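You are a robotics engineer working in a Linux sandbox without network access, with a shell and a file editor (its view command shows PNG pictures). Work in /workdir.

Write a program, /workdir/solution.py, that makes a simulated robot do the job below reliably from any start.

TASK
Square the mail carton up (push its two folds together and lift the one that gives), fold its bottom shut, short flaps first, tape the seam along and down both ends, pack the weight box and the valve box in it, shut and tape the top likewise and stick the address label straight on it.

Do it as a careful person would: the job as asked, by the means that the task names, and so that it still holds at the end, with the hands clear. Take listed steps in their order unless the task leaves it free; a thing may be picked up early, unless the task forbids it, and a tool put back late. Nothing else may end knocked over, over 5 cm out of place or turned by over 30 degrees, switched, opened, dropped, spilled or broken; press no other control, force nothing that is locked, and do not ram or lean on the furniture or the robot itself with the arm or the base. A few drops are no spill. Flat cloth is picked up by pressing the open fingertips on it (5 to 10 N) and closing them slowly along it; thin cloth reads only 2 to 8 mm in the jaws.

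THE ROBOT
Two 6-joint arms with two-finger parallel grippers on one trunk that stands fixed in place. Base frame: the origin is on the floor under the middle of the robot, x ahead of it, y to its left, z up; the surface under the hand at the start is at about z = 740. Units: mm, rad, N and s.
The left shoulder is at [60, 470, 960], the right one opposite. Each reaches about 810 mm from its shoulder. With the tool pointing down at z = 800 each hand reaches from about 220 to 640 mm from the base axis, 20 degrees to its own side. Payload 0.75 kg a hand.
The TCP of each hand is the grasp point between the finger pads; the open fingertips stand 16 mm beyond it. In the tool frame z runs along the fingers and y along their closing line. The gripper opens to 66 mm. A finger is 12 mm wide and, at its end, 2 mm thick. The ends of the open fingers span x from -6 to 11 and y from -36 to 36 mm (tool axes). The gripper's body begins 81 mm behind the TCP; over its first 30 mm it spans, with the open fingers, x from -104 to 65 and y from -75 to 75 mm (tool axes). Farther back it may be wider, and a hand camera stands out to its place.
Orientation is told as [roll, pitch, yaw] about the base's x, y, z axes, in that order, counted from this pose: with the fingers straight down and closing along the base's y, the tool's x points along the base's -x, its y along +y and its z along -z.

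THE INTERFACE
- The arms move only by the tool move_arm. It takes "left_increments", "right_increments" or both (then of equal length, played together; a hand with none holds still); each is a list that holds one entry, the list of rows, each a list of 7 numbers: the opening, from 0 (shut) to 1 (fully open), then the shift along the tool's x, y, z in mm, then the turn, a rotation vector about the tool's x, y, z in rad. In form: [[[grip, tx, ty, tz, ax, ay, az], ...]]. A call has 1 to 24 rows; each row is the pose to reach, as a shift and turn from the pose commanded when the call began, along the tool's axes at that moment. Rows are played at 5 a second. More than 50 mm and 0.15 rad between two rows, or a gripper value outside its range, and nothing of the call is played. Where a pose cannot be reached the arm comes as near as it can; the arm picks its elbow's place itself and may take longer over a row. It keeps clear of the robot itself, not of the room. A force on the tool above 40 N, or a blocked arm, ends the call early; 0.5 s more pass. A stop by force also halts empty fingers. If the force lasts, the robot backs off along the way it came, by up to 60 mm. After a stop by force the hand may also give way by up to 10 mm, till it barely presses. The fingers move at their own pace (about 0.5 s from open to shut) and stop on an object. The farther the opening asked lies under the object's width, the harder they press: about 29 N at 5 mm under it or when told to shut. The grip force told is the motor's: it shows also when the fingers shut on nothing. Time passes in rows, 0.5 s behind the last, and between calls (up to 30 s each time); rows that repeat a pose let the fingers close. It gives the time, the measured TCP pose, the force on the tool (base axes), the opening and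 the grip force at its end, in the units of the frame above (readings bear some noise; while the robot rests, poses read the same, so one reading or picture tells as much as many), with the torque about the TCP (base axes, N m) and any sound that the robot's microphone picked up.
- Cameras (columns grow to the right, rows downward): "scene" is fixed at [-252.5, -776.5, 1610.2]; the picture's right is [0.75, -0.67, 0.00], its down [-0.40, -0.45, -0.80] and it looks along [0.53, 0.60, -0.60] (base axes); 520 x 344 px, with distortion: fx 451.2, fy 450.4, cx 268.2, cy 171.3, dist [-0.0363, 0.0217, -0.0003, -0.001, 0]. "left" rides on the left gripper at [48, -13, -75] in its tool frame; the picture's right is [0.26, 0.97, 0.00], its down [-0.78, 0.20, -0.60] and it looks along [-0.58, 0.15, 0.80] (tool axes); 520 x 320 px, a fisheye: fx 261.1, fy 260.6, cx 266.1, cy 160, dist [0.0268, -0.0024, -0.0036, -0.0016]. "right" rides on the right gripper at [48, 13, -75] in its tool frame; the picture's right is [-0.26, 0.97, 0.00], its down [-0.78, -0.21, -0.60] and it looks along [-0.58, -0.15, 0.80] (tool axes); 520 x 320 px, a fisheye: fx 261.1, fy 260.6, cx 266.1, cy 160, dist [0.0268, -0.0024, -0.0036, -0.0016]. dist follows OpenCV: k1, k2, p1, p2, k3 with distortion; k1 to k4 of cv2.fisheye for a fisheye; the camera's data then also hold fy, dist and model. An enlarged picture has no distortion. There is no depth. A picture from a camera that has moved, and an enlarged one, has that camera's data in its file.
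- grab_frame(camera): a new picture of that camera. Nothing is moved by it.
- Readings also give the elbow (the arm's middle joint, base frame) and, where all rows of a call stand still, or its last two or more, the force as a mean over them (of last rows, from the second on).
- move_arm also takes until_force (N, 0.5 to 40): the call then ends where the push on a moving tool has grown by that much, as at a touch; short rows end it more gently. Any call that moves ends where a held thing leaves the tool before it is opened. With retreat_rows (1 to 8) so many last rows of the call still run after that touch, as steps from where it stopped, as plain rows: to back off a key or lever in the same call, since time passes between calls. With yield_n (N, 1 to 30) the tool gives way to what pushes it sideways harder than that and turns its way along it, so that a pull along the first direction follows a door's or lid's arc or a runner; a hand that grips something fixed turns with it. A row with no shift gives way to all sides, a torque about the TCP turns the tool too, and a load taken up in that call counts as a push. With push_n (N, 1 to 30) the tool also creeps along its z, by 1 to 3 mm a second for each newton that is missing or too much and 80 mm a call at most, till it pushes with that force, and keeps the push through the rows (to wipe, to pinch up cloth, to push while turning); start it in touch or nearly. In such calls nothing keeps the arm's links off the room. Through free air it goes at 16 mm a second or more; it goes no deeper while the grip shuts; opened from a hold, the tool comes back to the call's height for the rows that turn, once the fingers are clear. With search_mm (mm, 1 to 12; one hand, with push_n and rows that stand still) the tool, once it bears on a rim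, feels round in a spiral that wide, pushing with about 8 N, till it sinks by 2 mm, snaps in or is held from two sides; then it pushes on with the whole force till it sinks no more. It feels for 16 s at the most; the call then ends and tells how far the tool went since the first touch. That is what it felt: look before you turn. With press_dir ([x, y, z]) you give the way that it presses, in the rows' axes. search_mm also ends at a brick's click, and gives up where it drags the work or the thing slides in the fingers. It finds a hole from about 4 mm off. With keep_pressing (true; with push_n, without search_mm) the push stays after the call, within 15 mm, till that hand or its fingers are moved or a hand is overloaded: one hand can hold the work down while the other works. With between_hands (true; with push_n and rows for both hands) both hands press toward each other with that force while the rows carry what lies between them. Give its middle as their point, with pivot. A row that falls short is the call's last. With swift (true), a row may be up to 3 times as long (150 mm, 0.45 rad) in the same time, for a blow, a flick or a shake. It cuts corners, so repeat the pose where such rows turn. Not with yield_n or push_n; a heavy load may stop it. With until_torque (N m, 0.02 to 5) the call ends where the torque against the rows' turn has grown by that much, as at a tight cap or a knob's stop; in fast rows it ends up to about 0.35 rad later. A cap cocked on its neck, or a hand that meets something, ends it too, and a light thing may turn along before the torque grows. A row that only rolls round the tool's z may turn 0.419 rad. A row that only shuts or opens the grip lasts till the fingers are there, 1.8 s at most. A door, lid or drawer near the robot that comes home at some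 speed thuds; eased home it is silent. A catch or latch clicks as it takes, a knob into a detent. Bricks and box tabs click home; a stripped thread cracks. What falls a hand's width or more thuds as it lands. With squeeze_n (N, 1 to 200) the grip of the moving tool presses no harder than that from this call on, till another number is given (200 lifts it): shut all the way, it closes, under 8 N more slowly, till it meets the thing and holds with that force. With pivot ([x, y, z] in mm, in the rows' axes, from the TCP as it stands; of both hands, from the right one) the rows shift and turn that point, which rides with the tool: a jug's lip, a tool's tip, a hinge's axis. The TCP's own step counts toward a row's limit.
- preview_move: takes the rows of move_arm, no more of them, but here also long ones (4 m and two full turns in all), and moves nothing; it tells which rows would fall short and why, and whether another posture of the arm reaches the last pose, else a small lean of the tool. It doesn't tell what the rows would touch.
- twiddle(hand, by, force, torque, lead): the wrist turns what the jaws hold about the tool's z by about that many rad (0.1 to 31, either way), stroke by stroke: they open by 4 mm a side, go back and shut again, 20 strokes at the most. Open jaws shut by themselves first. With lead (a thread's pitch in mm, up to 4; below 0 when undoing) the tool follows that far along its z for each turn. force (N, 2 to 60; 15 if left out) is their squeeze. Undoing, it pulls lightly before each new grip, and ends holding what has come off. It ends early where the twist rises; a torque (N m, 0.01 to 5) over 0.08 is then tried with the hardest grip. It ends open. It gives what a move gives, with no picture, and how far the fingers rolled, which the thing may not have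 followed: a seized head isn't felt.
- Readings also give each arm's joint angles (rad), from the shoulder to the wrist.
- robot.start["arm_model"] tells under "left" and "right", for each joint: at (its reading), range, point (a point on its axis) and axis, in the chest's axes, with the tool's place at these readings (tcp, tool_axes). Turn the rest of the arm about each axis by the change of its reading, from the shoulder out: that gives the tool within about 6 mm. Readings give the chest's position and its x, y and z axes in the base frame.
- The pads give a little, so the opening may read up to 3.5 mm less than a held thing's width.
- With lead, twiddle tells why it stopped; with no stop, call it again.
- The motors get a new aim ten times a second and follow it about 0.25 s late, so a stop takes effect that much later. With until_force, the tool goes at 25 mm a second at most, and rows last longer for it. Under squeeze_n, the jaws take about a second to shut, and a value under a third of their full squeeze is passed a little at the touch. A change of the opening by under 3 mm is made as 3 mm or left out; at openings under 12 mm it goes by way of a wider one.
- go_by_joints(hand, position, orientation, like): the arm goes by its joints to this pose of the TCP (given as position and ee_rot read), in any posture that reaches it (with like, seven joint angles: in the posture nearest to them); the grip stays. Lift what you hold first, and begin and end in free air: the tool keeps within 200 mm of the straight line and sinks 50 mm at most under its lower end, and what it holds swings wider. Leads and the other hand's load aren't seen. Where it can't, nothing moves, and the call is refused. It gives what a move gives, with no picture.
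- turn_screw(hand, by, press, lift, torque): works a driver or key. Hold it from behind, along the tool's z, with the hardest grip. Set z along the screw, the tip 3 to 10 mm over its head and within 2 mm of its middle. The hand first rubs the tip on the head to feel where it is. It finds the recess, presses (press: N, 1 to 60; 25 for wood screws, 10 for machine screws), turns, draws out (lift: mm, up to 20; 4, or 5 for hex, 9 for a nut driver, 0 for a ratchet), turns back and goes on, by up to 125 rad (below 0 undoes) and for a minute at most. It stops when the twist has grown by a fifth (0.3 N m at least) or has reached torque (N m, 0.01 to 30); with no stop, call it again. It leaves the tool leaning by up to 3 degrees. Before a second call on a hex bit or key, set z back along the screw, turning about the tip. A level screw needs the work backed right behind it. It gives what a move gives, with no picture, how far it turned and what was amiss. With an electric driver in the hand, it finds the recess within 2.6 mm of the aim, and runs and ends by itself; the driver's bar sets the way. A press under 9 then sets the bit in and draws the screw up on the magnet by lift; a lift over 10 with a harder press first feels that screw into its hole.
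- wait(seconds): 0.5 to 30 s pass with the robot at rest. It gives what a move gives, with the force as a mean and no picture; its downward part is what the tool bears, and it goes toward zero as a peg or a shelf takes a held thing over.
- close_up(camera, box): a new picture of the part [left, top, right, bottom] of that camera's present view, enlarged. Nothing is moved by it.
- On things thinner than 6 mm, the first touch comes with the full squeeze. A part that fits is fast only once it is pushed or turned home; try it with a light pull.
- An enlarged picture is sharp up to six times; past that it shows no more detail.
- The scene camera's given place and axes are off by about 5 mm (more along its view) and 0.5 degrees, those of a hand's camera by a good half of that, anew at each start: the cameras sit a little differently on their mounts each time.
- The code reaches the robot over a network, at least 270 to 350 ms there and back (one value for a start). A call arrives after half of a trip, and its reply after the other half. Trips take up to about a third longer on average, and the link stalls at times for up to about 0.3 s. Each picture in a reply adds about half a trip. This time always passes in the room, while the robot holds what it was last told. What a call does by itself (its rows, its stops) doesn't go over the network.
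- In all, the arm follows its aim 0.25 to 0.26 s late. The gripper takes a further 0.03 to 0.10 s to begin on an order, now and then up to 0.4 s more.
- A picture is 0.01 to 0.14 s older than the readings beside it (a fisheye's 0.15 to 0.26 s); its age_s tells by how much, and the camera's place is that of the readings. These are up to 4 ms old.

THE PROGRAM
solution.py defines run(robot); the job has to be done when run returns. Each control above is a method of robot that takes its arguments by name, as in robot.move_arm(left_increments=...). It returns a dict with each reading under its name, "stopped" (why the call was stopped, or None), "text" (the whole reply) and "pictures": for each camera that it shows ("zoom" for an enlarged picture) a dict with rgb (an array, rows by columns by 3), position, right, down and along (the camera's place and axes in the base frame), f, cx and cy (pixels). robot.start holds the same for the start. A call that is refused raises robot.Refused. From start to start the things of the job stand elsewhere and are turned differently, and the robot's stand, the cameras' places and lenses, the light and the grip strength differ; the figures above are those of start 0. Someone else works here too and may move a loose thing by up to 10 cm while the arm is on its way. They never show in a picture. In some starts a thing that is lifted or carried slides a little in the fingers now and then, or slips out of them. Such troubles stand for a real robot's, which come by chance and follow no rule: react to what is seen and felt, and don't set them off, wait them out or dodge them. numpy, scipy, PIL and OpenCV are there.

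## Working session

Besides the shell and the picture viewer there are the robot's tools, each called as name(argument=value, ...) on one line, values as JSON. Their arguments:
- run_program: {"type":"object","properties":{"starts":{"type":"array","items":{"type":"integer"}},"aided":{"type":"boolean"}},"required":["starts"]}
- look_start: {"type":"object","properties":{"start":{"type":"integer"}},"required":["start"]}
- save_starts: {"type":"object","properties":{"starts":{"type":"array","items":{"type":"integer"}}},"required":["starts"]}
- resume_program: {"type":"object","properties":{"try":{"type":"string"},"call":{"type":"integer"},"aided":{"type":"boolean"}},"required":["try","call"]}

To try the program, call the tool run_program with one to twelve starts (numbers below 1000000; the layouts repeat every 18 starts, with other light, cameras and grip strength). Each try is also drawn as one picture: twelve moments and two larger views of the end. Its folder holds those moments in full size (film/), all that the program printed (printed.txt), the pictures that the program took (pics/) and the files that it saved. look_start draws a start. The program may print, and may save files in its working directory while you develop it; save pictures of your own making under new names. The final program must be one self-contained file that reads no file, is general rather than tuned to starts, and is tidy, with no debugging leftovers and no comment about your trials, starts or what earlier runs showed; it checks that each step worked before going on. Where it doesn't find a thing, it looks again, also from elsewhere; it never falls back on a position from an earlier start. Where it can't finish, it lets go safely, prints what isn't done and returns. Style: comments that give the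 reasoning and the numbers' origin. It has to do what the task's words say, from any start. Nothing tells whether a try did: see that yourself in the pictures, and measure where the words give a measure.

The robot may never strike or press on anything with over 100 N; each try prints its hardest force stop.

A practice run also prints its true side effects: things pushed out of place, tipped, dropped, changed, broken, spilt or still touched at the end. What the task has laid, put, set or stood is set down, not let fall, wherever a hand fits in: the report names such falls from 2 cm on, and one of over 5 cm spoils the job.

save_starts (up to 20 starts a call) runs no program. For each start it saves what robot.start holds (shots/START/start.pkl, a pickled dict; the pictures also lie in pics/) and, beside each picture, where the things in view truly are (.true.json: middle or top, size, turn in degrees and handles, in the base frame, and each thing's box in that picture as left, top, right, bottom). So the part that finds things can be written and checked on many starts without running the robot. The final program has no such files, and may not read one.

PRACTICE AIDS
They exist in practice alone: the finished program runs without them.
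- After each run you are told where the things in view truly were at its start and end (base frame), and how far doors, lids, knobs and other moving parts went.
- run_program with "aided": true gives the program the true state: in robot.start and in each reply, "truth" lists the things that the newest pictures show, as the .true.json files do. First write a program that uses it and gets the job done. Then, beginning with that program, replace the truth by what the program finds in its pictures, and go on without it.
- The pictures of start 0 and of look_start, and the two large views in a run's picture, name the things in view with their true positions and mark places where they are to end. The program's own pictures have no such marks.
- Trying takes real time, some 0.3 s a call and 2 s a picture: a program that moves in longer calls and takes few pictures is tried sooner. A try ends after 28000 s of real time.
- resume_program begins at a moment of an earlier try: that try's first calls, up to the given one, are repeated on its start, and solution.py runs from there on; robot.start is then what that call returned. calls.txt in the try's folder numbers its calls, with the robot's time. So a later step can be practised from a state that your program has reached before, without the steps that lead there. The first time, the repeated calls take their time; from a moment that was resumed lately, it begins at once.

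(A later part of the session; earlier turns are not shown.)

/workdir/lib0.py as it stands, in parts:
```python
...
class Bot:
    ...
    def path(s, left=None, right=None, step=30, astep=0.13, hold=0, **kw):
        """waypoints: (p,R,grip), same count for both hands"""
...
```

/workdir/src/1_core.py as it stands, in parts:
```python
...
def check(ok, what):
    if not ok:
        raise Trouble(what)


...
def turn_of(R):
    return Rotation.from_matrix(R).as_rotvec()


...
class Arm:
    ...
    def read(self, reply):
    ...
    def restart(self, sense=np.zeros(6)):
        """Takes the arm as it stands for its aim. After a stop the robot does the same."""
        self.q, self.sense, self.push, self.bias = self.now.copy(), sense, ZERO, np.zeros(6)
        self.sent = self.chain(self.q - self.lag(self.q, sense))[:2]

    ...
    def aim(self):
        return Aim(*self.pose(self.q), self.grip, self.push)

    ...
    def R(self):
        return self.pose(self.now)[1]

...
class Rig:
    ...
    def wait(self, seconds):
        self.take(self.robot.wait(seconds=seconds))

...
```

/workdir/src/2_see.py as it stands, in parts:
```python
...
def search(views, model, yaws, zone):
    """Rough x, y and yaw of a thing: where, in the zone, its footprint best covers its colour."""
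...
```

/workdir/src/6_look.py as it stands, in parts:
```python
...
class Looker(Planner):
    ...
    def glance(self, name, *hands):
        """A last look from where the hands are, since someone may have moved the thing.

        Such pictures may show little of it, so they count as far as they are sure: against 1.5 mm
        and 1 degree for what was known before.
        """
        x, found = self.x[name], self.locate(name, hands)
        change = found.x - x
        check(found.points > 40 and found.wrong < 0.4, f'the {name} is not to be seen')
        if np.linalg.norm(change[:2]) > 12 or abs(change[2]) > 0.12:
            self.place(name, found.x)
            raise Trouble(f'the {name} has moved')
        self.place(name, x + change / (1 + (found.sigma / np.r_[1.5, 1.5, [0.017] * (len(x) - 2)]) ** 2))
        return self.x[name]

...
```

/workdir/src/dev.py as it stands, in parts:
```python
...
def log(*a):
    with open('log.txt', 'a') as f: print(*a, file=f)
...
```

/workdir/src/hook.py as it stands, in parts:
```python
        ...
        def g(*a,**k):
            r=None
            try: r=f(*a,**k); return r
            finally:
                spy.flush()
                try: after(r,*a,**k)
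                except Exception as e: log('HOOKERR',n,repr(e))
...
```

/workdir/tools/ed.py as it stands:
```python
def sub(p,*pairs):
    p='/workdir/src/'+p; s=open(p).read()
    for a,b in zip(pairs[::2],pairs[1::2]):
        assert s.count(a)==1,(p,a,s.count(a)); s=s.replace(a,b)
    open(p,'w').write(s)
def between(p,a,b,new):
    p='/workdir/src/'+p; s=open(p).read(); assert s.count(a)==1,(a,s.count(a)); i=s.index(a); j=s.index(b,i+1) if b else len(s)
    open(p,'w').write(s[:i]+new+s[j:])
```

View /workdir/pics/m.png

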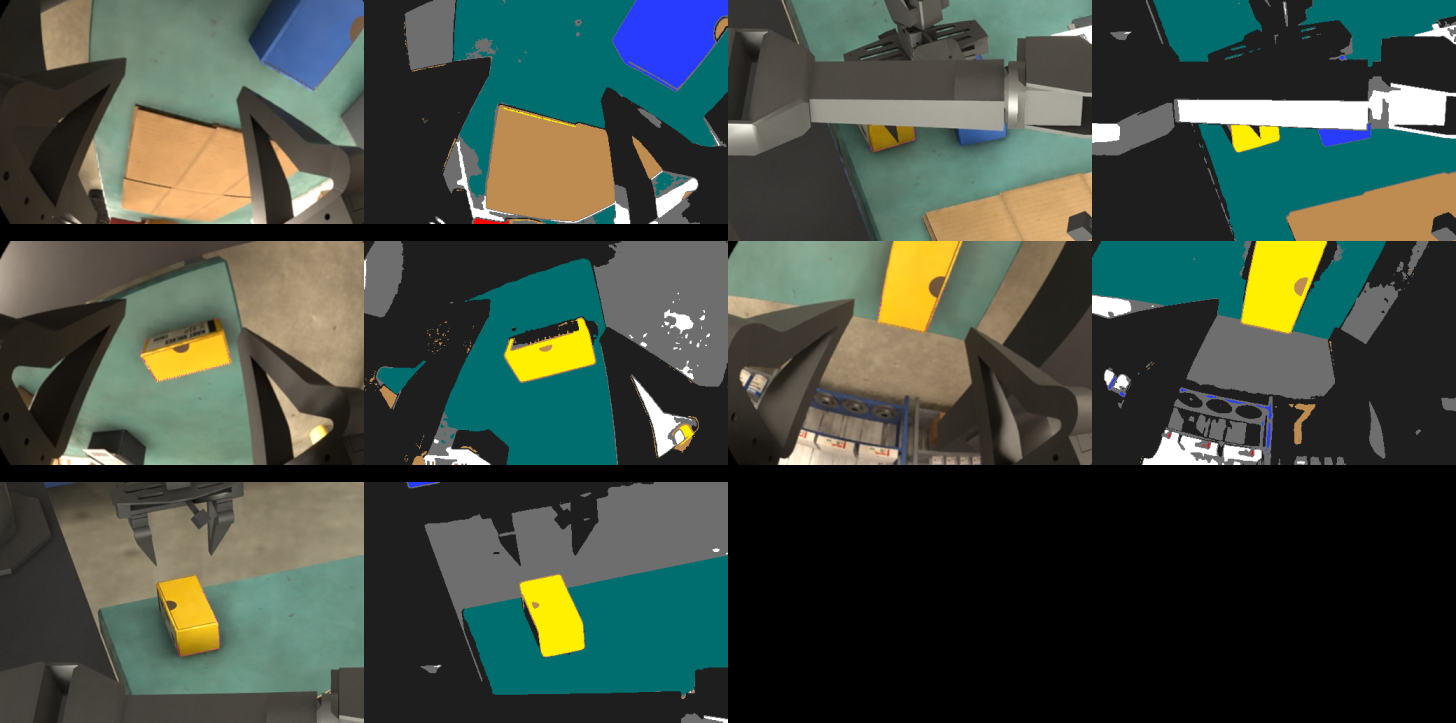

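```bash
cd /workdir; python3 - <<'E'
import sys; sys.path.insert(0,'tools')
from ed import *
sub('6_look.py',"""check(found.points > 40 and found.wrong < 0.4, f'the {name} is not to be seen')
        if np.linalg.norm(change[:2]) > 12 or abs(change[2]) > 0.12:""","""check(found.points > 25 and found.wrong < 0.4, f'the {name} is not to be seen')
        if (np.abs(change) - 3 * found.sigma > np.r_[10, 10, 0.1, [np.inf] * (len(x) - 3)]).any():""")
E
sed -n 645,695p runs/089_start78/log.txt | grep -v -E "clos:|grab:" | cut -c1-190; grep -n "def swing" -A32 src/1_core.py;  grep -n "def arrive" -A14 src/1_core.py
```

```text
548 1276 handle:209/follow:32 l[334 -69 822] e[-1 0 1] F[0 2 -5] g59.4 r[463 -349 819] e[-1 0 -2] F[-9 1 3] g58.7
549 1278 handle:209/follow:32 l[337 -83 824] e[-4 -1 2] F[-10 22 -2] g59.7 r[459 -340 819] e[0 -3 -2] F[17 -13 -1] g59.1 | K[400 -206 793] y25 t90 bb90 bt-23 fb90 ft-21 lb90 lt90 lw91 rt93
550 1279 handle:213/follow:32 l[337 -83 824] e[-4 -1 2] F[-12 21 -3] g59.7 r[459 -340 819] e[0 -3 -2] F[18 -14 -2] g59.1
551 1280 handle:213/follow:32 l[352 -77 825] e[-3 -1 4] F[-12 19 2] g59.7 r[487 -327 820] e[1 -3 -2] F[-4 -10 2] g59.1 | K[421 -196 793] y28 t90 bb90 bt-23 fb90 ft-21 lb90 lt90 lw91 rt92
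552 1281 handle:213/follow:32 l[352 -77 825] e[-2 -1 4] F[-12 18 2] g59.7 r[487 -327 819] e[1 -3 -2] F[-1 -8 1] g59.1 | K[422 -196 793] y28 t90 bb90 bt-23 fb90 ft-21 lb90 lt90 lw91 rt92
553 1284 handle:217/follow:32 l[341 -48 881] e[1 1 -1] F[5 -6 -7] g59.4 r[500 -351 881] e[0 0 0] F[-1 1 -5] g58.7 | K[422 -196 792] y28 t90 bb90 bt-23 fb90 ft-21 lb90 lt90 lw91 rt92
554 1288 seal:457/bring:228 l[314 -65 977] e[0 -1 0] F[-4 8 1] g66.0
555 1289 go_b: seal:457/bring:228
556 1294 seal:457/bring:228 l[279 -31 988] e[-1 0 -2] F[-5 10 -4] g66.0
557 1300 seal:457/bring:228 r[343 -449 1048] e[-1 -1 -1] F[-6 -1 -4] g66.0
558 1303 seal:457/bring:228 r[263 -264 1050] e[-2 0 1] F[-4 -4 -3] g66.0
@ look carton [418 -203 27 0 93 -17 -24] err [-3.8 -7.1 -1.1] n466 w0.00 s0.4 | K[422 -196 792] y28 t90 bb90 bt-23 fb90 ft-21 lb90 lt90 lw91 rt92
562 1310 seal:459/fold:329 l[556 -67 975] e[0 0 0] F[7 -6 1] g66.0 | K[422 -196 792] y28 t90 bt-23 fb90 ft-21 lb90 lt90 lw91 rb90 rt92
563 1311 seal:459/fold:329 l[552 -70 934] e[-3 -1 -25] F[-12 9 0] g66.0 FAR q[-42 52 44 -33 34 40] now[-43 53 46 -33 33 41] left joints allow a turn about the tool's z of: [2.269, -3.665]
@ TROUBLE an arm fell short ['seal:459', 'fold:329', 'approach:-210', 'travel:-219', 'swing:-1264', 'arrive:-1243', 'check:-1546'] 
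564 1312 recover:625/back_out:590 r[260 -265 1060] e[-3 -1 1] F[0 0 -5] g66.0
565 1314 recover:625/back_out:590 l[547 -68 919] e[-3 -1 -25] F[9 -8 0] g66.0 FAR q[-42 52 47 -33 33 41] now[-43 53 48 -34 32 41] left joints allow a turn about the tool's z of: [2.269, -3.6
566 1318 recover:634/rest:40 l[330 411 1033] e[0 0 0] F[7 -1 1] g66.0 | K[422 -196 792] y28 t90 bb90 bt-23 fb90 ft-21 lb90 lt90 lw91 rb90 rt92
567 1319 recover:634/rest:40 l[330 418 1050] e[0 1 3] F[1 -1 -5] g66.0
568 1324 recover:634/rest:40 r[320 -565 1047] e[-3 1 -2] F[7 -1 3] g66.0 | K[422 -196 792] y28 t90 bt-23 rb90 rt92
569 1328 seal:457/bring:221 l[240 -76 996] e[0 -2 6] F[-4 14 -2] g66.0 | K[422 -196 792] y28 t90 bb90 bt-23 fb90 ft-21 lb90 lt90 lw91 rb90 rt92
570 1331 seal:457/bring:221 r[310 -332 1047] e[0 0 -1] F[-4 -3 -3] g66.0
@ look carton [418 -203 28 0 94 -25 -22] err [-4. -7.1 -0.2] n499 w0.00 s0.4 | K[422 -196 792] y28 t90 bb90 bt-23 fb90 ft-21 lb90 lt90 lw91 rb90 rt92
574 1337 seal:459/fold:329 l[553 -62 943] e[0 0 0] F[8 -6 0] g66.0 | K[422 -196 792] y28 t90 bt-23 fb90 ft-21 lb90 lt90 lw91 rb90 rt92
575 1338 seal:459/fold:329 l[551 -69 975] e[-2 -4 16] F[0 0 -6] g66.0
@ TROUBLE an arm fell short ['seal:459', 'fold:329', 'approach:-210', 'travel:-219', 'swing:-1264', 'arrive:-1243', 'check:-1546'] 
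576 1340 recover:625/back_out:590 r[308 -331 1054] e[-1 0 -3] F[-2 -2 -5] g66.0
577 1341 recover:625/back_out:590 l[546 -69 1002] e[-3 -3 18] F[2 -2 -3] g66.0
578 1345 recover:634/rest:40 l[331 418 1055] e[1 1 8] F[7 -2 2] g66.0 | K[422 -196 792] y28 t90 bb90 bt-23 fb90 ft-21 lb90 lt90 lw91 rb90 rt92
579 1348 recover:634/rest:40 r[322 -567 1044] e[-2 -1 -5] F[8 -2 2] g66.0 | K[422 -196 792] y28 t90 bt-23 rb90 rt92
580 1352 seal:457/bring:221 l[377 12 1008] e[0 0 0] F[-9 10 -4] g66.0 | K[422 -196 792] y28 t90 bb90 bt-23 fb90 ft-21 lb90 lt90 lw91 rt92
581 1354 seal:457/bring:221 l[380 18 991] e[0 3 0] F[1 -2 4] g66.0
582 1358 seal:457/bring:221 r[255 -185 1048] e[-1 -2 -2] F[-4 -6 -4] g66.0
@ look carton [418 -203 27 0 95 -24 -24] err [-4.2 -7.3 -0.4] n462 w0.00 s0.4 | K[422 -196 792] y28 t90 bb90 bt-23 fb90 ft-21 lb90 lt90 lw91 rt92
586 1364 seal:459/fold:329 l[553 -65 960] e[1 3 0] F[4 -3 3] g66.0 | K[422 -196 792] y28 t90 bt-23 fb90 ft-21 lb90 lt90 lw91 rb90 rt92
587 1369 seal:459/fold:329 r[213 -206 960] e[-1 -2 -2] F[2 -1 3] g66.0 | K[422 -196 792] y28 t90 bb90 bt-23 fb90 ft-21 lb90 lt90 lw91 rt92
@ look carton [419 -206 28 0 95 -24 -24] err [-3.3 -10.5 0.3] n314 w0.00 s0.7 | K[422 -196 792] y28 t90 bb90 bt-23 fb90 ft-21 lb90 lt90 lw91 rt92
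591 1373 fold:331/follow:32 l[554 -63 914] e[1 4 -1] F[3 -2 4] g66.0 r[213 -205 914] e[-1 -2 -3] F[1 0 4] g66.0
592 1374 seal:459/fold:332 l[552 -67 913] e[0 0 -2] F[-11 10 1] g66.0 r[213 -205 915] e[0 -2 -3] F[-1 0 -5] g66.0
299:    def swing(self, name, way, grip):
300-        """Goes joint by joint, through free air, along a list of joint readings."""
301-        track = []
302-        for start, goal in zip([self.arms[name].q, *way], way):
303-            if start[4] * goal[4] < 0:    # rows are poses, and the robot stalls on those with a straight wrist
304-                self.play({name: track})
305-                self.flip(name, goal)
306-                track = []
307-            else:
308-                n = 1 + int(np.abs((goal - start) / (0.07, 0.07, 0.07, 0.12, 0.12, 0.14)).max())
309-                track += [(q, grip, ZERO) for q in np.linspace(start, goal, n + 1)[1:]]
310-        self.play({name: track})
311-        self.arrive(name)
312-
313-    def flip(self, name, q):
314-        """Bends the wrist over to its other side."""
315-        arm = self.arms[name]
316-        p, R = arm.chain(q)[:2]
317-        reply = self.take(self.robot.go_by_joints(
318-            hand=name, position=p.tolist(), orientation=Rotation.from_matrix(R @ DOWN).as_euler('xyz').tolist(),
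319-            like=np.insert(q * arm.signs, 2, 0).tolist()))
320-        self.go_on(reply)
321-        arm.q, arm.sent, arm.bias = q, (p, R), np.zeros(6)
322-
323-    def arrive(self, *names):
324-        """Near its own body the robot falls short without a word and counts on from there."""
325-        for name in names:
326-            arm = self.arms[name]
327-            aim, q = arm.aim, arm.q
328-            if np.linalg.norm(arm.p - aim.p) > 14 or np.linalg.norm(turn_of(arm.R.T @ aim.R)) > 0.06:
329-                arm.restart(arm.sense)
330-                check(np.abs(q - arm.q).max() < 0.3, 'an arm fell short')
331-                self.play({name: [(arm.q + (q - arm.q) * t, arm.grip, ZERO) for t in (.25, .5, .75, 1)]})
323:    def arrive(self, *names):
324-        """Near its own body the robot falls short without a word and counts on from there."""
325-        for name in names:
326-            arm = self.arms[name]
327-            aim, q = arm.aim, arm.q
328-            if np.linalg.norm(arm.p - aim.p) > 14 or np.linalg.norm(turn_of(arm.R.T @ aim.R)) > 0.06:
329-                arm.restart(arm.sense)
330-                check(np.abs(q - arm.q).max() < 0.3, 'an arm fell short')
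331-                self.play({name: [(arm.q + (q - arm.q) * t, arm.grip, ZERO) for t in (.25, .5, .75, 1)]})
332-                check(np.linalg.norm(arm.p - aim.p) < 14, 'an arm fell short')
333-
334-    def settle(self, *names, within=1.5):
335-        """Works off what the hands stand off their aims. Only in free air: a touch would be learnt."""
336-        self.arrive(*names)
337-        for _ in range(4):
```

```bash
cd /workdir; sed -n 62,298p src/1_core.py; sed -n 334,360p src/1_core.py
```

```text
def turn_of(R):
    return Rotation.from_matrix(R).as_rotvec()


# ---------------------------------------------------------------------------- the arms

DOWN = np.diag([-1.0, 1.0, -1.0])     # tool axes with the fingers down, closing along y
TIP = vec(0, 0, 16)                   # the fingertips' middle in the tool frame
# Links and ranges are those of robot.start["arm_model"].
UPPER, CRANK = np.hypot(60, 300), np.arctan2(60, 300)
FOREARM, HAND = 300, 200
LOW = vec(-3.054, -1.815, 0.035, -3.054, -1.833, -3.054)
HIGH = vec(3.054, 1.222, 3.107, 3.054, 2.199, 3.054)
FLANGE = ry(np.pi / 2)
STIFF = vec(140, 225, 225, 100, 135, 30)   # N m/rad, measured by pressing on the table

# Where a hand is to be: TCP, tool axes, opening (None keeps it) and the force it is to exert.
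Aim = namedtuple('Aim', 'p R grip push', defaults=(None, ZERO))


class Arm:
    """Kinematics and state of one arm.

    The few degrees by which the hand lies off its reading behave like a constant offset in each
    joint. `cal` holds those six offsets, the shoulder's shift, and the turn and shift of the hand
    camera on its mount; `SPREAD` is how far off each may be expected to be.
    """
    SPREAD = np.r_[[0.04] * 6, [5] * 3, [0.006] * 3, [3] * 3]

    def __init__(self, name):
        self.name, self.side = name, SIDE[name]
        self.shoulder = vec(60, 470 * self.side, 960)
        self.signs = vec(-self.side, 1, 1, -self.side, 1, -self.side)      # the left arm's readings are mirrored
        self.cal = np.zeros(15)
        self.bias = np.zeros(6)       # what is left of the joints' lag, learnt in free air
        self.grip = 1.0
        self.tip = TIP                # the point of the hand that pushes

    def chain(self, q):
        """Nominal TCP and tool axes, and each joint's axis and a point on it."""
        waist = rz(q[0])
        fore = waist @ ry(q[1] + q[2] - np.pi / 2)
        rolled = fore @ rx(q[3])
        R = rolled @ ry(q[4]) @ rx(q[5]) @ FLANGE
        elbow = self.shoulder + waist @ ry(q[1]) @ vec(60, 0, 300)
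        wrist = elbow + FOREARM * fore[:, 0]
        axes = np.array([UP, waist[:, 1], waist[:, 1], fore[:, 0], rolled[:, 1], R[:, 2]])
        points = np.array([self.shoulder, self.shoulder, elbow, wrist, wrist, wrist])
        return wrist + HAND * R[:, 2], R, axes, points

    def solve(self, p, R, near=None):
        """Nominal joints for a pose: the wrist posture nearest to `near`, else the less twisted."""
        w = p - HAND * R[:, 2] - self.shoulder
        d = np.linalg.norm(w)
        if not 40 < d < UPPER + FOREARM - 0.01:
            return None
        q1 = np.arctan2(w[1], w[0])
        q2 = np.arccos(w[2] / d) - np.arccos((UPPER**2 + d * d - FOREARM**2) / (2 * UPPER * d)) - CRANK
        q3 = np.pi - np.arccos((UPPER**2 + FOREARM**2 - d * d) / (2 * UPPER * FOREARM)) + CRANK
        M = (rz(q1) @ ry(q2 + q3 - np.pi / 2)).T @ R @ FLANGE.T
        bend = np.arccos(np.clip(M[0, 0], -1, 1))
        if near is not None and bend < 0.06:      # straight wrist: the forearm keeps its roll
            M = rx(-near[3]) @ M
            q5 = np.arctan2(-M[2, 0], M[0, 0])
            M = ry(-q5) @ M
            return vec(q1, q2, q3, near[3], q5, np.arctan2(M[2, 1], M[1, 1]))
        both = [vec(q1, q2, q3, np.arctan2(s * M[1, 0], -s * M[2, 0]), s * bend,
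                    np.arctan2(s * M[0, 1], s * M[0, 2])) for s in (1, -1)]
        if near is None:
            return min(both, key=lambda q: abs(q[3]) + 0.3 * abs(q[5]) + 9 * (margin(q) < 0.1))
        return min(both, key=lambda q: np.abs(q - near)[3:].sum())

    def pose(self, q):
        """True TCP and tool axes at the joint readings q."""
        p, R = self.chain(q + self.cal[:6])[:2]
        return p + self.cal[6:9], R

    def joints(self, aim, near=None):
        """Joint readings at which the hand truly is at the aim."""
        q = self.solve(aim.p - self.cal[6:9], aim.R, None if near is None else near + self.cal[:6])
        return None if q is None else q - self.cal[:6]

    def place(self, view):
        """True place and axes of the hand camera when it took the view."""
        p, R = self.pose(view.q)
        return p + R @ (view.origin + self.cal[12:]), R @ turn(self.cal[9:12]) @ view.axes

    def give(self, q, push):
        """How far the soft joints must be told past q for the hand's tip to exert `push`."""
        p, R, axes, points = self.chain(q)
        return np.einsum('ij,ij->i', axes, np.cross(p + R @ self.tip - points, push)) / 1000 / STIFF

    def lag(self, q, sense):
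        """Where the joints come to rest off their command, given the sense each last moved in.

        Friction holds a joint back and the links' weight sags shoulder and elbow; the numbers
        (kg, and mrad per N m) are fitted to commands against readings in free air.
        """
        _, R, axes, points = self.chain(q)
        hand = points[3] + 90 * R[:, 2] - 15 * R[:, 0]
        masses = ((0.8, hand), (0.6, points[3]), (0.9, points[2]))
        shoulder, elbow = (axes[j] @ np.cross(sum(m * (c - points[j]) for m, c in masses), UP) * 9.81e-3
                           for j in (1, 2))
        friction = vec(3.4, 8 + 1.4 * abs(shoulder), 8, 4.3, 4, 4.8)
        return -(sense * friction + vec(0, 2.45 * shoulder, 1.15 * elbow, 0, 0, 0)) / 1000

    def read(self, reply):
        name = self.name
        self.told = (np.array(reply[name + '_position']),
                     Rotation.from_euler('xyz', reply[name + '_ee_rot']).as_matrix() @ DOWN)
        q = np.delete(reply[name + '_joint angles'], 2) * self.signs      # the third of the seven is fixed
        fine = self.solve(*self.told, q)                      # the pose has more digits
        self.now = fine if fine is not None and np.abs(fine - q).max() < 0.02 else q
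        self.gap = reply[name + '_finger_gap']

    def restart(self, sense=np.zeros(6)):
        """Takes the arm as it stands for its aim. After a stop the robot does the same."""
        self.q, self.sense, self.push, self.bias = self.now.copy(), sense, ZERO, np.zeros(6)
        self.sent = self.chain(self.q - self.lag(self.q, sense))[:2]

    @property
    def aim(self):
        return Aim(*self.pose(self.q), self.grip, self.push)

    @property
    def p(self):
        return self.pose(self.now)[0]

    @property
    def R(self):
        return self.pose(self.now)[1]

    def point(self, point=TIP):
        """Where a point of the hand is."""
        return self.p + self.R @ point


def margin(q):
    """How far the joints are from the ends of their ranges."""
    return -1.0 if q is None else np.minimum(q - LOW, HIGH - q).min()


class Rig:
    """Moves both arms to true poses in the base frame."""

    def __init__(self, robot):
        self.robot = robot
        self.arms = {name: Arm(name) for name in SIDE}
        self.left, self.right = self.arms.values()
        self.trail = {}           # hand: the rows that it has played since a point to go back to
        self.take(robot.start)
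        for arm in self.arms.values():
            arm.restart()
            arm.sent = (arm.sent[0], DOWN)

    def take(self, reply):
        if 'left_position' in reply:
            for arm in self.arms.values():
                arm.read(reply)
        return reply

    def wait(self, seconds):
        self.take(self.robot.wait(seconds=seconds))

    def play(self, tracks, **options):
        """Plays, for each hand, a list of (joints, opening, push); the lists are equally long."""
        arms = [self.arms[name] for name in tracks]
        last = [(a.q + a.give(a.q, a.push), a.sense, a.sent) for a in arms]
        rows = []
        for points in zip(*tracks.values()):
            goal = []
            for a, (q, _, push), (before, sense, _) in zip(arms, points, last):
                q = q + a.give(q, push)
                sense = np.clip(sense + (q - before) / 0.002, -1, 1)
                goal.append((q, sense, a.chain(q - a.lag(q, sense) - a.bias)[:2]))
            legs = [(*old[2], new[2][0] - old[2][0], turn_of(old[2][1].T @ new[2][1]))
                    for old, new in zip(last, goal)]
            n = 1 + int(max(max(np.linalg.norm(d) / 49, np.linalg.norm(w) / 0.147) for _, _, d, w in legs))
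            rows += [[((p + d * i / n, R @ turn(w * i / n)), new[1], *point)
                      for (p, R, d, w), new, point in zip(legs, goal, points)] for i in range(1, n + 1)]
            last = goal
        for first in range(0, len(rows), 24):
            part = rows[first:first + 24]
            for k, a in enumerate(arms):
                p0, R0 = a.sent
                options[a.name + '_increments'] = [[
                    np.r_[grip, R0.T @ (p - p0), turn_of(R0.T @ R)].tolist()
                    for (p, R), _, _, grip, _ in (row[k] for row in part)]]
            reply = self.take(self.robot.move_arm(**options))
            if reply['stopped']:
                gaps = [sum(np.abs(r[2] - a.now).max() for a, r in zip(arms, row)) for row in part]
                part = part[:np.argmin(gaps) + 1]
            for k, a in enumerate(arms):
                a.sent, a.sense, a.q, a.grip, a.push = part[-1][k]
                self.trail.get(a.name, []).extend(row[k][2:] for row in part)
            self.go_on(reply)

    def go_on(self, reply):
        if reply['stopped']:
            for arm in self.arms.values():
                arm.restart()
            raise Trouble('an arm was stopped on its way')

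    def mark(self, *names):
        self.trail = {name: [(self.arms[name].q, self.arms[name].grip, self.arms[name].push)] for name in names}

    def retrace(self):
        """Goes back to the mark the way it came, which is known to be clear."""
        trail, self.trail = self.trail, {}
        if trail:
            rows = max(map(len, trail.values()))
            self.play({name: track[::-1] + track[:1] * (rows - len(track)) for name, track in trail.items()})

    def move(self, paths, step=20, twist=0.12, hold=0, **options):
        """Moves in straight lines through lists of aims, at most `step` mm and `twist` rad a row."""
        paths = {name: [path] if isinstance(path, Aim) else path for name, path in paths.items()}
        here = {name: self.arms[name].aim for name in paths}
        tracks = {name: [(self.arms[name].q,)] for name in paths}
        for aims in zip(*paths.values()):
            legs = {name: (here[name], aim if aim.grip is not None else aim._replace(grip=here[name].grip),
                           turn_of(here[name].R.T @ aim.R)) for name, aim in zip(paths, aims)}
            # A stretched arm goes slower: there its joints' friction can read as an overload.
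            bend = min(track[-1][0][2] for track in tracks.values()) - CRANK
            stride = min(step, np.interp(bend, (0.7, 1.2), (10, 20)))
            n = int(np.ceil(max(max(np.linalg.norm(b.p - a.p) / stride, np.linalg.norm(w) / twist,
                                    np.linalg.norm(b.push - a.push) / 4, 1) for a, b, w in legs.values())))
            for name, (a, b, w) in legs.items():
                for t in np.arange(1, n + 1) / n:
                    before = tracks[name][-1][0]
                    q = self.arms[name].joints(Aim(a.p + (b.p - a.p) * t, a.R @ turn(w * t)), before)
                    check(margin(q) > 0.02 and np.abs(q - before).max() < 1, 'a place is out of reach')
                    tracks[name].append((q, b.grip, a.push + (b.push - a.push) * t))
                here[name] = b
        self.play({name: track[1:] + track[-1:] * hold for name, track in tracks.items()}, **options)

    def settle(self, *names, within=1.5):
        """Works off what the hands stand off their aims. Only in free air: a touch would be learnt."""
        self.arrive(*names)
        for _ in range(4):
            tracks = {}
            for name in names:
                arm = self.arms[name]
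                aim = arm.aim
                if max(np.linalg.norm(arm.p - aim.p), 80 * np.linalg.norm(turn_of(arm.R.T @ aim.R))) < within:
                    continue
                error = arm.q - arm.now
                off = np.abs(error) > 0.0012 * within
                # A joint that has to turn back first crosses its friction band, which lag() adds.
                gain = np.where(np.sign(error) * arm.sense > 0.5, 0.9, 0.4)
                arm.bias = np.where(off, np.clip(arm.bias - gain * error, -0.025, 0.025), arm.bias)
                arm.sense = np.where(off, np.sign(error), arm.sense)
                tracks[name] = [(arm.q, arm.grip, arm.push)]
            if not tracks:
                return
            self.play(tracks)
```

```bash
cd /workdir; sed -n 1,400p src/dev.py | grep -n -E "def |FAR|pending|flush" | head -40; grep -n -E "^56[123] " runs/089_start78/calls.txt | cut -c1-300; python3 - <<'E'
import re,glob
n=0
for d in sorted(glob.glob('/workdir/runs/08[5-9]_start*')):
    L=[l for l in open(d+'/log.txt') if re.match(r'\d+ \d+ ',l)]
    for a,b in zip(L,L[1:]):
        ta,tb=a.split()[2],b.split()[2]
        if ta==tb and 'e[0 0 0]' in a and 'follow' not in ta and a.count(' e[')==1 and int(b.split()[1])-int(a.split()[1])<=2 and a.split()[3][0]==b.split()[3][0]:
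            pa=re.search(r' [lr]\[([^\]]*)\]',a).group(1).split(); pb=re.search(r' [lr]\[([^\]]*)\]',b).group(1).split()
            dd=[int(y)-int(x) for x,y in zip(pa,pb)]
            if max(map(abs,dd))>6: print(d[-11:],a.split()[0],ta,a.split()[3][0],pa,dd,re.search(r' e\[[^\]]*\]',b).group(0)); n+=1
print(n)
E
```

```text
7:def log(*a):
9:def kpose(new):
22:    def __init__(s, robot):
23:        s.robot=robot; s.start=robot.start; s.Refused=robot.Refused; s.job=None; s.extra=None; s.n=0; s.truth={}; s.new={}; s.pics=[]; s.pending=None; s.clock=robot.start.get('clock',0); s.see(robot.start); s.lastct=''; s.t0=time.process_time()
24:    def see(s,r):
26:    def ct(s):
35:    def flush(s):
36:        if not s.pending: return
37:        name,where,r,hands=s.pending; s.pending=None; o=f"{s.n:3d} {s.clock:5.0f} {where}"
40:            if np.linalg.norm(a.p-a.aim.p)>22 or np.abs(a.q-a.now).max()>.3: o+=f" FAR q{D(a.q).round().astype(int)} now{D(a.now).round().astype(int)} "+' '.join(l for l in r['text'].split('\n') if not l.startswith(('left_','right_','clock','chest','truth')))[:200]
47:    def __getattr__(s,name):
48:        def call(**k):
49:            s.flush(); fr=[f for f in traceback.extract_stack() if f.filename==run.__code__.co_filename and JOBLINE<f.lineno<DEVLINE]
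55:            s.pending=(name,(name[:4]+':'+k.get('camera','')+' ' if name!='move_arm' else '')+'/'.join(f'{f.name}:{f.lineno-JOBLINE}' for f in fr[-2:]),r,[h for h in SIDE if h+'_increments' in k])
58:def state(job):
62:def run(robot):
74:            spy.flush(); spy.step=name; spy.i=i
80:        spy.flush(); log('===== END')
82:        spy.flush(); log('===== FAILED',''.join(traceback.format_exc().splitlines(True)[-5:]))
561:561 1304.9 s close_up
562:562 1309.5 s move_arm
563:563 1311.2 s move_arm
085_start40 536 recover:618/rest:39 r ['335', '-563', '1066'] [-3, 2, -14]  e[0 -1 1]
085_start40 559 recover:618/rest:39 r ['333', '-564', '1068'] [0, 4, -18]  e[1 0 0]
085_start44 527 recover:618/rest:39 r ['330', '-567', '1068'] [-3, 2, -17]  e[0 0 1]
085_start44 550 recover:618/rest:39 r ['330', '-568', '1067'] [-3, 3, -17]  e[0 0 0]
085_start44 573 recover:618/rest:39 r ['330', '-569', '1066'] [-4, 4, -15]  e[-1 0 0]
085_start44 596 recover:618/rest:39 r ['330', '-569', '1069'] [-4, 3, -19]  e[-1 -1 0]
085_start44 619 recover:618/rest:39 r ['329', '-568', '1067'] [-2, 3, -17]  e[0 0 0]
085_start53 944 handle:204/close_in:44 l ['290', '-3', '979'] [1, 16, 2]  e[0 0 1]
086_start44 444 handle:204/close_in:44 r ['405', '-467', '974'] [61, 119, -101]  e[1 0 2]
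086_start47 345 seal:456/tape:436 r ['589', '-421', '1070'] [0, -2, 15]  e[0 -1 -1]
086_start55 464 handle:204/close_in:44 r ['405', '-454', '967'] [59, 105, -94]  e[1 -1 1]
086_start57 296 attempt:623/seal:459 l ['278', '-38', '1001'] [-2, 2, -31]  e[-1 1 -15]
086_start57 307 seal:451/fold:323 l ['432', '-121', '991'] [6, -1, 15]  e[3 -1 -1]
087_start59 440 handle:205/close_in:45 r ['402', '-462', '966'] [60, 100, -94]  e[2 1 0]
089_start78 433 take_box:66/close_in:45 l ['308', '313', '871'] [-8, -5, -10]  e[-1 1 1]
089_start78 562 seal:459/fold:329 l ['556', '-67', '975'] [-4, -3, -41]  e[-3 -1 -25]
089_start78 566 recover:634/rest:40 l ['330', '411', '1033'] [0, 7, 17]  e[0 1 3]
089_start78 574 seal:459/fold:329 l ['553', '-62', '943'] [-2, -7, 32]  e[-2 -4 16]
089_start78 580 seal:457/bring:221 l ['377', '12', '1008'] [3, 6, -17]  e[0 3 0]
19
```

```bash
cd /workdir; python3 - <<'E'
import sys; sys.path.insert(0,'tools')
from ed import *
sub('1_core.py',"""            if np.linalg.norm(arm.p - aim.p) > 14 or np.linalg.norm(turn_of(arm.R.T @ aim.R)) > 0.06:
                arm.restart(arm.sense)""","""            if arm.astray():      # a stretched arm may only be slow to come to rest
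                self.wait(1)
            if arm.astray():
                arm.restart(arm.sense)""","""        return self.p + self.R @ point

""","""        return self.p + self.R @ point

    def astray(self):
        \"\"\"Whether the hand is farther off its aim than friction and a load account for.\"\"\"
        return np.linalg.norm(self.p - self.aim.p) > 14 or np.linalg.norm(turn_of(self.R.T @ self.aim.R)) > 0.06

""")
E
grep -n -E "look tape gun|TROUBLE|=====|@ held" runs/089_start85/log.txt | cut -c1-130; sed -n 325,340p runs/089_start85/log.txt | cut -c1-170;  sed -n 730,742p runs/089_start85/log.txt | cut -c1-170; sed -n 899,912p runs/089_start85/log.txt | cut -c1-200
```

```text
1:===== 0 find the things cpu 0
46:===== 1 put the boxes aside cpu 7
85:===== 2 lay the carton out cpu 12
89:@ look tape gun [335 -401 17] err [-1.8 2.2 -0.2] n353 w0.00 s0.5 |
94:@ look tape gun [334 -400 16] err [-2.6 2.5 -0.6] n393 w0.00 s0.3 |
100:@ look tape gun [335 -400 16] err [-2.1 3. -0.7] n331 w0.00 s0.2 |
135:===== 3 square the carton up cpu 82
172:===== 4 stand it on end cpu 84
195:===== 5 fold the short bottom flaps cpu 85
221:===== 6 shut and tape the bottom cpu 87
282:@ look tape gun [355 -480 16] err [-2.9 1.6 -0.1] n376 w0.00 s0.5 |
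287:@ look tape gun [355 -480 16] err [-2.8 2.3 -0.3] n393 w0.00 s0.3 |
293:@ look tape gun [356 -480 15] err [-1.8 2. -0.5] n335 w0.00 s0.2 |
309:@ held [ 51.6 -51.  -17.9  -2.1] n 115 w0.00 sig [0.4 0.4 0.2 0.4] est c [ 33.4 -17.9  38.6] h [-21.3  -0.3 -30.3] true c [ 34
332:@ TROUBLE an arm was stopped on its way ['seal:470', 'lay_gun:391', 'follow:32', 'move:-1278', 'play:-1316', 'go_on:-1310'] 
398:@ look tape gun [414 -576 53] unseen n290 w0.00 s0.4 |
402:@ look tape gun [414 -576 53] err [-1.6 1.8 0.1] n365 w0.00 s0.3 |
408:@ look tape gun [415 -576 53] err [-1.3 2.5 -0. ] n311 w0.00 s0.2 |
421:@ held [ 53.4 -51.7 -17.3  -0. ] n 106 w0.00 sig [0.4 0.4 0.2 0.4] est c [ 30.8 -17.3  41.5] h [-21.6   0.3 -29.2] true c [ 32
458:===== 7 turn it upright cpu 112
468:@ look tape gun [363 -498 16] err [-1.9 2.1 0.7] n367 w0.00 s0.5 |
473:@ look tape gun [362 -497 15] err [-3.2 2.5 0.3] n391 w0.00 s0.3 |
478:@ look tape gun [363 -497 15] err [-2.4 2.8 0.2] n331 w0.00 s0.2 |
512:===== 8 spread the top flaps cpu 130
543:===== 9 pack the weight box cpu 132
606:===== 10 pack the valve box cpu 139
664:===== 11 fold the short top flaps cpu 142
684:===== 12 shut and tape the top cpu 143
714:@ look tape gun [356 -540 15] err [-1.7 2.3 0.5] n343 w0.00 s0.5 |
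719:@ look tape gun [356 -539 15] err [-2. 2.9 0.2] n393 w0.00 s0.3 |
723:@ look tape gun [357 -539 15] err [-1.1 3. -0. ] n359 w0.02 s0.2 |
738:@ held [ 53.4 -66.6 -16.3   6.7] n 121 w0.33 sig [0.5 3.8 0.2 0.5] est c [ 34.3 -16.3  57.4] h [-18.2   1.3 -13.2] true c [ 66
739:@ TROUBLE the tape gun is not to be seen in the hand ['seal:465', 'tape:443', 'aim_gun:429', 'gun_held:424', 'check:-1546'] 
777:@ look tape gun [416 -523 16] err [-1.7 2. 0.2] n332 w0.00 s0.6 |
781:@ look tape gun [416 -523 16] err [-2. 2.5 -0.1] n389 w0.00 s0.3 |
785:@ look tape gun [417 -522 16] err [-1.4 2.5 -0.2] n351 w0.00 s0.2 |
799:@ held [ 54.9 -52.  -17.6  -2.7] n 150 w0.00 sig [0.4 0.5 0.2 0.3] est c [ 32.1 -17.6  41. ] h [-18.5   0.  -31. ] true c [ 33
833:===== 13 stick the label on cpu 151
877:===== 14 put the tape gun back cpu 153
889:@ look tape gun [440 -424 17] err [-1.9 2.1 0.1] n369 w0.00 s0.5 |
894:@ look tape gun [439 -423 17] err [-2.6 2.7 -0.1] n402 w0.00 s0.3 |
899:@ look tape gun [440 -424 17] err [-2. 2.4 -0.4] n347 w0.00 s0.2 |
904:@ TROUBLE an arm was stopped on its way ['return_gun:487', 'handle:206', 'take_gun:377', 'follow:32', 'move:-1278', 'play:-131
918:@ look tape gun [435 -439 14] err [-1.7 2.5 -0.2] n376 w0.00 s0.5 |
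923:@ look tape gun [434 -439 14] err [-2.6 2.9 -0.1] n398 w0.00 s0.3 |
929:@ look tape gun [435 -439 14] err [-1.7 2.7 -0.4] n346 w0.00 s0.2 |
968:@ look tape gun [396 -565 17] err [-1.5 2.5 -0.1] n371 w0.00 s0.5 |
972:@ look tape gun [395 -565 17] err [-2.4 3. -0.4] n396 w0.00 s0.3 |
976:@ look tape gun [395 -565 16] err [-1.6 3.1 -0.5] n366 w0.02 s0.2 |
991:@ look tape gun [395 -386 16] err [-2.1 2.3 0.1] n351 w0.00 s0.5 |
992:===== 15 see that the label sits straight cpu 162
1000:===== 16 take the hands away cpu 163
1003:===== END
288 755 tape:451/follow:32 r[310 -42 1115] e[-3 -1 1] F[0 0 -8] g22.7 heard: snap
289 758 tape:451/follow:32 r[330 -77 1183] e[-4 -3 1] F[-1 0 -9] g22.4
290 763 tape:452/follow:32 l[438 -82 967] e[1 2 -9] F[9 -9 -2] g0.0 r[455 -278 1201] e[-3 -2 2] F[-8 -3 -12] g22.1
291 766 tape:452/follow:32 l[434 -76 993] e[1 2 -7] F[12 -12 0] g0.0 r[509 -361 1201] e[-2 0 2] F[-8 0 -13] g22.1
292 773 seal:470/lay_gun:390 r[397 -505 1067] e[0 -1 -1] F[6 -2 0] g21.6
293 777 seal:470/lay_gun:390 r[326 -532 923] e[5 -3 2] F[1 -3 4] g12.6
294 778 lay_gun:391/follow:32 r[326 -532 922] e[0 0 0] F[0 1 -1] g0.0 STOPPED stopped in row 1 (right hand): the held thing left the tool; the commanded pose is now the
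@ TROUBLE an arm was stopped on its way ['seal:470', 'lay_gun:391', 'follow:32', 'move:-1278', 'play:-1316', 'go_on:-1310'] 
295 779 recover:625/back_out:590 r[321 -533 929] e[0 0 -2] F[2 2 -5] g0.0
296 780 recover:625/back_out:590 l[435 -69 995] e[1 0 -5] F[13 -14 0] g0.0
297 784 recover:634/rest:40 l[330 426 1045] e[1 -2 -4] F[8 -2 2] g65.8
298 790 recover:634/rest:40 r[329 -555 1048] e[1 -1 -1] F[-6 2 -5] g66.1
299 794 seal:457/bring:221 l[246 -82 982] e[0 -1 -3] F[-3 14 -3] g65.8
300 798 seal:457/bring:221 r[314 -330 1039] e[2 -1 -2] F[2 1 4] g66.1
301 798 grab:left seal:457/bring:221 | K[414 -209 876] y31 t90 bb91 bt0 fb90 ft1 lb95 lt-0 lw90 rb95 rt0
302 798 grab:right seal:457/bring:221
639 1575 seal:465/tape:441 r[509 -448 1000] e[0 3 0] F[1 -1 4] g23.2 ROLL[3 -228 -40] ax[-1 1] est[15 -270 195]
640 1576 seal:465/tape:442 r[509 -449 1000] e[0 1 -1] F[9 -1 1] g23.0 ROLL[10 -209 -39] ax[1 0] est[14 -271 194]
641 1577 seal:465/tape:442 r[508 -450 1001] e[-1 0 0] F[-2 1 -6] g22.7 ROLL[9 -214 -40] ax[0 0] est[13 -272 196]
642 1578 seal:465/tape:442 r[511 -451 1002] e[1 0 2] F[-4 1 0] g22.7 ROLL[12 -222 -40] ax[0 0] est[15 -273 197]
643 1579 seal:465/tape:442 r[510 -451 1002] e[1 -1 2] F[-7 0 -2] g22.4 ROLL[13 -222 -40] ax[0 0] est[15 -274 197]
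644 1579 grab:left aim_gun:429/gun_held:422
645 1579 grab:right aim_gun:429/gun_held:422
646 1579 clos:scene aim_gun:429/gun_held:422
@ held [ 53.4 -66.6 -16.3   6.7] n 121 w0.33 sig [0.5 3.8 0.2 0.5] est c [ 34.3 -16.3  57.4] h [-18.2   1.3 -13.2] true c [ 66.3 -12.7  91.7] h [ 5.9 -3.1 18.4]
@ TROUBLE the tape gun is not to be seen in the hand ['seal:465', 'tape:443', 'aim_gun:429', 'gun_held:424', 'check:-1546'] 
647 1582 recover:625/back_out:590 r[507 -453 1004] e[-1 -1 -7] F[1 1 -9] g22.1
648 1585 recover:625/back_out:590 l[350 -93 949] e[0 0 -1] F[6 -11 -3] g66.1 | K[393 -207 792] y25 t90 bb90 bt54 fb90 ft54 lb90 lt90 lw90 rt93
649 1591 put_back:596/lay_gun:390 r[323 -545 1058] e[6 0 2] F[5 -4 -1] g21.8
@ look tape gun [440 -424 17] err [-2. 2.4 -0.4] n347 w0.00 s0.2 |
787 1946 take_gun:370/follow:32 r[404 -454 805] e[-1 -1 -1] F[1 0 0] g61.0
788 1948 take_gun:370/follow:32 r[405 -454 771] e[0 -1 0] F[0 0 3] g61.0
789 1952 handle:206/take_gun:372 r[404 -453 769] e[-1 0 -2] F[0 0 4] g21.8
790 1956 take_gun:377/follow:32 r[406 -453 838] e[0 0 0] F[0 -2 0] g0.0 STOPPED stopped in row 10 (right hand): the held thing left the tool; the commanded pose is now th
@ TROUBLE an arm was stopped on its way ['return_gun:487', 'handle:206', 'take_gun:377', 'follow:32', 'move:-1278', 'play:-1316', 'go_on:-1310'] 
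791 1957 recover:625/back_out:590 r[403 -453 846] e[-1 0 -2] F[-1 1 -6] g0.0
792 1958 recover:625/back_out:590 l[277 -59 978] e[0 1 -5] F[-4 11 -5] g66.1
793 1963 recover:634/rest:40 l[330 427 1045] e[1 -1 -3] F[8 -2 4] g66.1 | K[393 -208 792] y25 t90 bb90 bt90 fb90 ft90 lb90 lt93 rt93
794 1968 recover:634/rest:40 r[328 -553 1048] e[0 1 -1] F[0 0 -5] g66.1 | K[394 -208 792] y25 t90 bt90 ft90 rt93
795 1972 attempt:641/return_gun:475 l[227 -75 943] e[-1 1 -2] F[-4 12 -2] g66.1 | K[393 -208 792] y25 t90 bb90 bt90 fb90 ft90 lb90 lt93 lw90 rt93
796 1976 attempt:641/return_gun:475 r[295 -330 1000] e[1 0 -1] F[6 3 3] g66.1
797 1976 grab:left attempt:641/return_gun:475
798 1976 grab:right attempt:641/return_gun:475
```

```bash
cd /workdir; grep -l "tape gun has moved" runs/*/log.txt; grep -h -o "TROUBLE the [a-z ]* has moved \['[a-z_]*" runs/0[78]*/log.txt | sort | uniq -c; python3 - <<'E'
import re,glob
import numpy as np
for d in sorted(glob.glob('/workdir/runs/0[78]*_start*')):
    try: L=open(d+'/log.txt').read().split('\n')
    except: continue
    last=None
    for l in L:
        m=re.match(r'@ look tape gun \[(\S+) (\S+) (\S+)\]',l)
        if m:
            x=np.array([float(v) for v in m.groups()])
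            if last is not None and np.linalg.norm(x[:2]-last[0][:2])>last[1]: print(d[-11:],last,x)
            last=(x,20)
        m=re.search(r'lay_gun:\d+ r\[(\S+) (\S+) (\S+)\].* g[56]',l)
        if m: last=(np.array([float(v) for v in m.groups()])+(35,30,0),30)
        elif 'take_gun' in l and re.search(r' g2\d',l): last=None
E
```

```text
      2 TROUBLE the carton has moved ['fold_short
      1 TROUBLE the carton has moved ['pack
      1 TROUBLE the carton has moved ['square_up
      4 TROUBLE the valve box has moved ['clear_boxes
      7 TROUBLE the valve box has moved ['pack
      9 TROUBLE the weight box has moved ['clear_boxes
     11 TROUBLE the weight box has moved ['pack
085_start50 (array([ 515., -478.,  774.]), 30) [ 527. -509.  -17.]
085_start50 (array([ 521., -482.,  773.]), 30) [ 532. -510.  -17.]
085_start50 (array([ 529., -485.,  776.]), 30) [ 541. -514.  -16.]
085_start50 (array([ 536., -489.,  774.]), 30) [ 548. -518.  -16.]
086_start54 (array([ 465., -557.,  109.]), 20) [ 428. -571.  125.]
086_start54 (array([ 428., -571.,  125.]), 20) [ 463. -559.  106.]
088_start70 (array([ 603., -533.,  779.]), 30) [ 613. -568.  -23.]
088_start70 (array([ 602., -536.,  775.]), 30) [ 615. -571.  -21.]
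088_start70 (array([ 599., -535.,  773.]), 30) [ 612. -567.  -23.]
088_start70 (array([ 606., -537.,  779.]), 30) [ 617. -571.  -23.]
088_start70 (array([ 558., -519.,  772.]), 30) [ 568. -550.  -17.]
089_start85 (array([ 356., -536.,  774.]), 30) [ 416. -523.   16.]
089_start88 (array([ 600., -534.,  772.]), 30) [ 609. -568.  -22.]
089_start88 (array([ 600., -535.,  775.]), 30) [ 611. -569.  -24.]
089_start88 (array([ 556., -519.,  772.]), 30) [ 565. -548.  -17.]
```

```bash
cd /workdir; sed -n 286,366p src/7_job.py; grep -n "laid\|find_gun\|job.home" src/*.py tools/*.py | grep -v "^src/7_job" | cut -c1-160
```

```text
        self.follow(self.close_in('carton', lambda x: squaring(x, *option), *SIDE), 'near', 'back up', step=4)
        x = self.x['carton']
        # The fold is only 7 mm high. Where the right fingertip passes over it, it tries again lower.
        for lower in np.arange(0, 7, 2) + (0, -2, 1, -3, 2)[self.tries]:
            path = squaring(x, *option, lower)
            self.follow(path, 'low', step=5)
            self.settle('right', within=1)
            self.follow(path, 'press', step=4)
            if self.span_error(x[3]) > -8:
                break
        for leg, angle in (('lift', 30), ('half', 60), ('open', 90)):
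            try:
                self.follow(path, leg, step=7)
            except Trouble:       # the left arm's own friction can add up to a stop, so the leg's end is tried again
                self.move({name: aims[-1] for name, aims in path[leg].items()}, step=4)
            check(abs(self.span_error(max(np.radians(angle), x[3]))) < 8 + angle / 9, 'the fold did not give')
        check(self.right.p[2] > self.right.aim.p[2] + 3, 'the fingertip has slipped off the fold')
        self.trail = {}
        self.place('carton', (*Place(x, 0).at(0, -option[0], 0)[:2], x[2], np.pi / 2))
        self.follow(path, 'pin', step=3)
        self.follow(path, 'leave')
        self.rest('left')
        self.follow(path, 'over', step=10)
        for _ in range(2):        # the creases creep: held this long, they spring back by 44 degrees
            self.wait(24)
        self.follow(path, 'back', 'off', step=10)
        check(self.look('carton', *SIDE)[3] > 1.45, 'the carton did not stay square')

    def stand_up(self):
        x = self.look('carton', *SIDE) if self.tries else self.x['carton']
        goal = self.station('bottom short', partial(standing_up, x))[0]
        self.handle(lambda x: standing_up(x, goal), goal, BOTTOM_UP)

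    def turn_over(self):
        x = self.look('carton', *SIDE)
        goal, room = self.station('top short and seal', lambda goal: turning(x, goal, (0, 1)))
        if room < 10:
            goal = self.station('top short', lambda goal: turning(x, goal, (0, 1)))[0]
        self.handle(lambda x: turning(x, goal, (0, 1)), goal, UPRIGHT)

    # ------------------------------------------------------------------------ the flaps

    def fold(self, path, what):
        self.approach(path)
        self.glance('carton', *SIDE)
        self.follow(path, 'near')
        self.settle(*SIDE)
        self.mark(*SIDE)
        self.follow(path, 'fold', step=7)
        self.arrived(14, f'the {what} flaps did not fold')
        self.trail = {}

    def fold_short(self, end):
        path = folding_short(self.bring(end + ' short'))
        self.fold(path, 'short')
        self.wait(12)             # after this long they spring back no less
        self.follow(path, 'back', 'off', step=12)
        self.place('carton', np.r_[self.x['carton'][:4], 1.6, self.x['carton'][5:]])

    def spread(self):
        path = spreading(self.bring('top short'), 45 + 5 * self.tries)
        self.fold(path, 'long')
        self.wait(4)
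        self.follow(path, 'off', step=12)
        self.place('carton', np.r_[self.x['carton'][:5], -0.45, -0.45])
        check(self.look('carton', *SIDE)[5:].max() < -0.25, 'the long flaps did not stay open')

    # ------------------------------------------------------------------------ the tape

    def find_gun(self):
        """Looks at the gun. If someone else has moved it, its own place has moved along."""
        x = self.look('tape gun', 'right')
        if self.laid is not None and np.linalg.norm(x[:2] - self.laid[:2]) > 25:
            self.home = self.home + x - self.laid
        self.laid = x
        return x

    def gun_skew(self, x):
        """The least turn of the hand against the gun at x that keeps the wrist off the end of its range."""
        return best((0, 0.08, -0.08, 0.16, -0.16), lambda skew, floor: self.judge([gun_lifting(x, skew)], None, floor),
                    lambda skew: 40 * abs(skew), ample=10)[0]
tools/dry2.py:64:    J=layout(L,Dry); J.robot=KRob(); J.cur=None; J.home=J.laid=J.x['tape gun']; t0=time.time()
```

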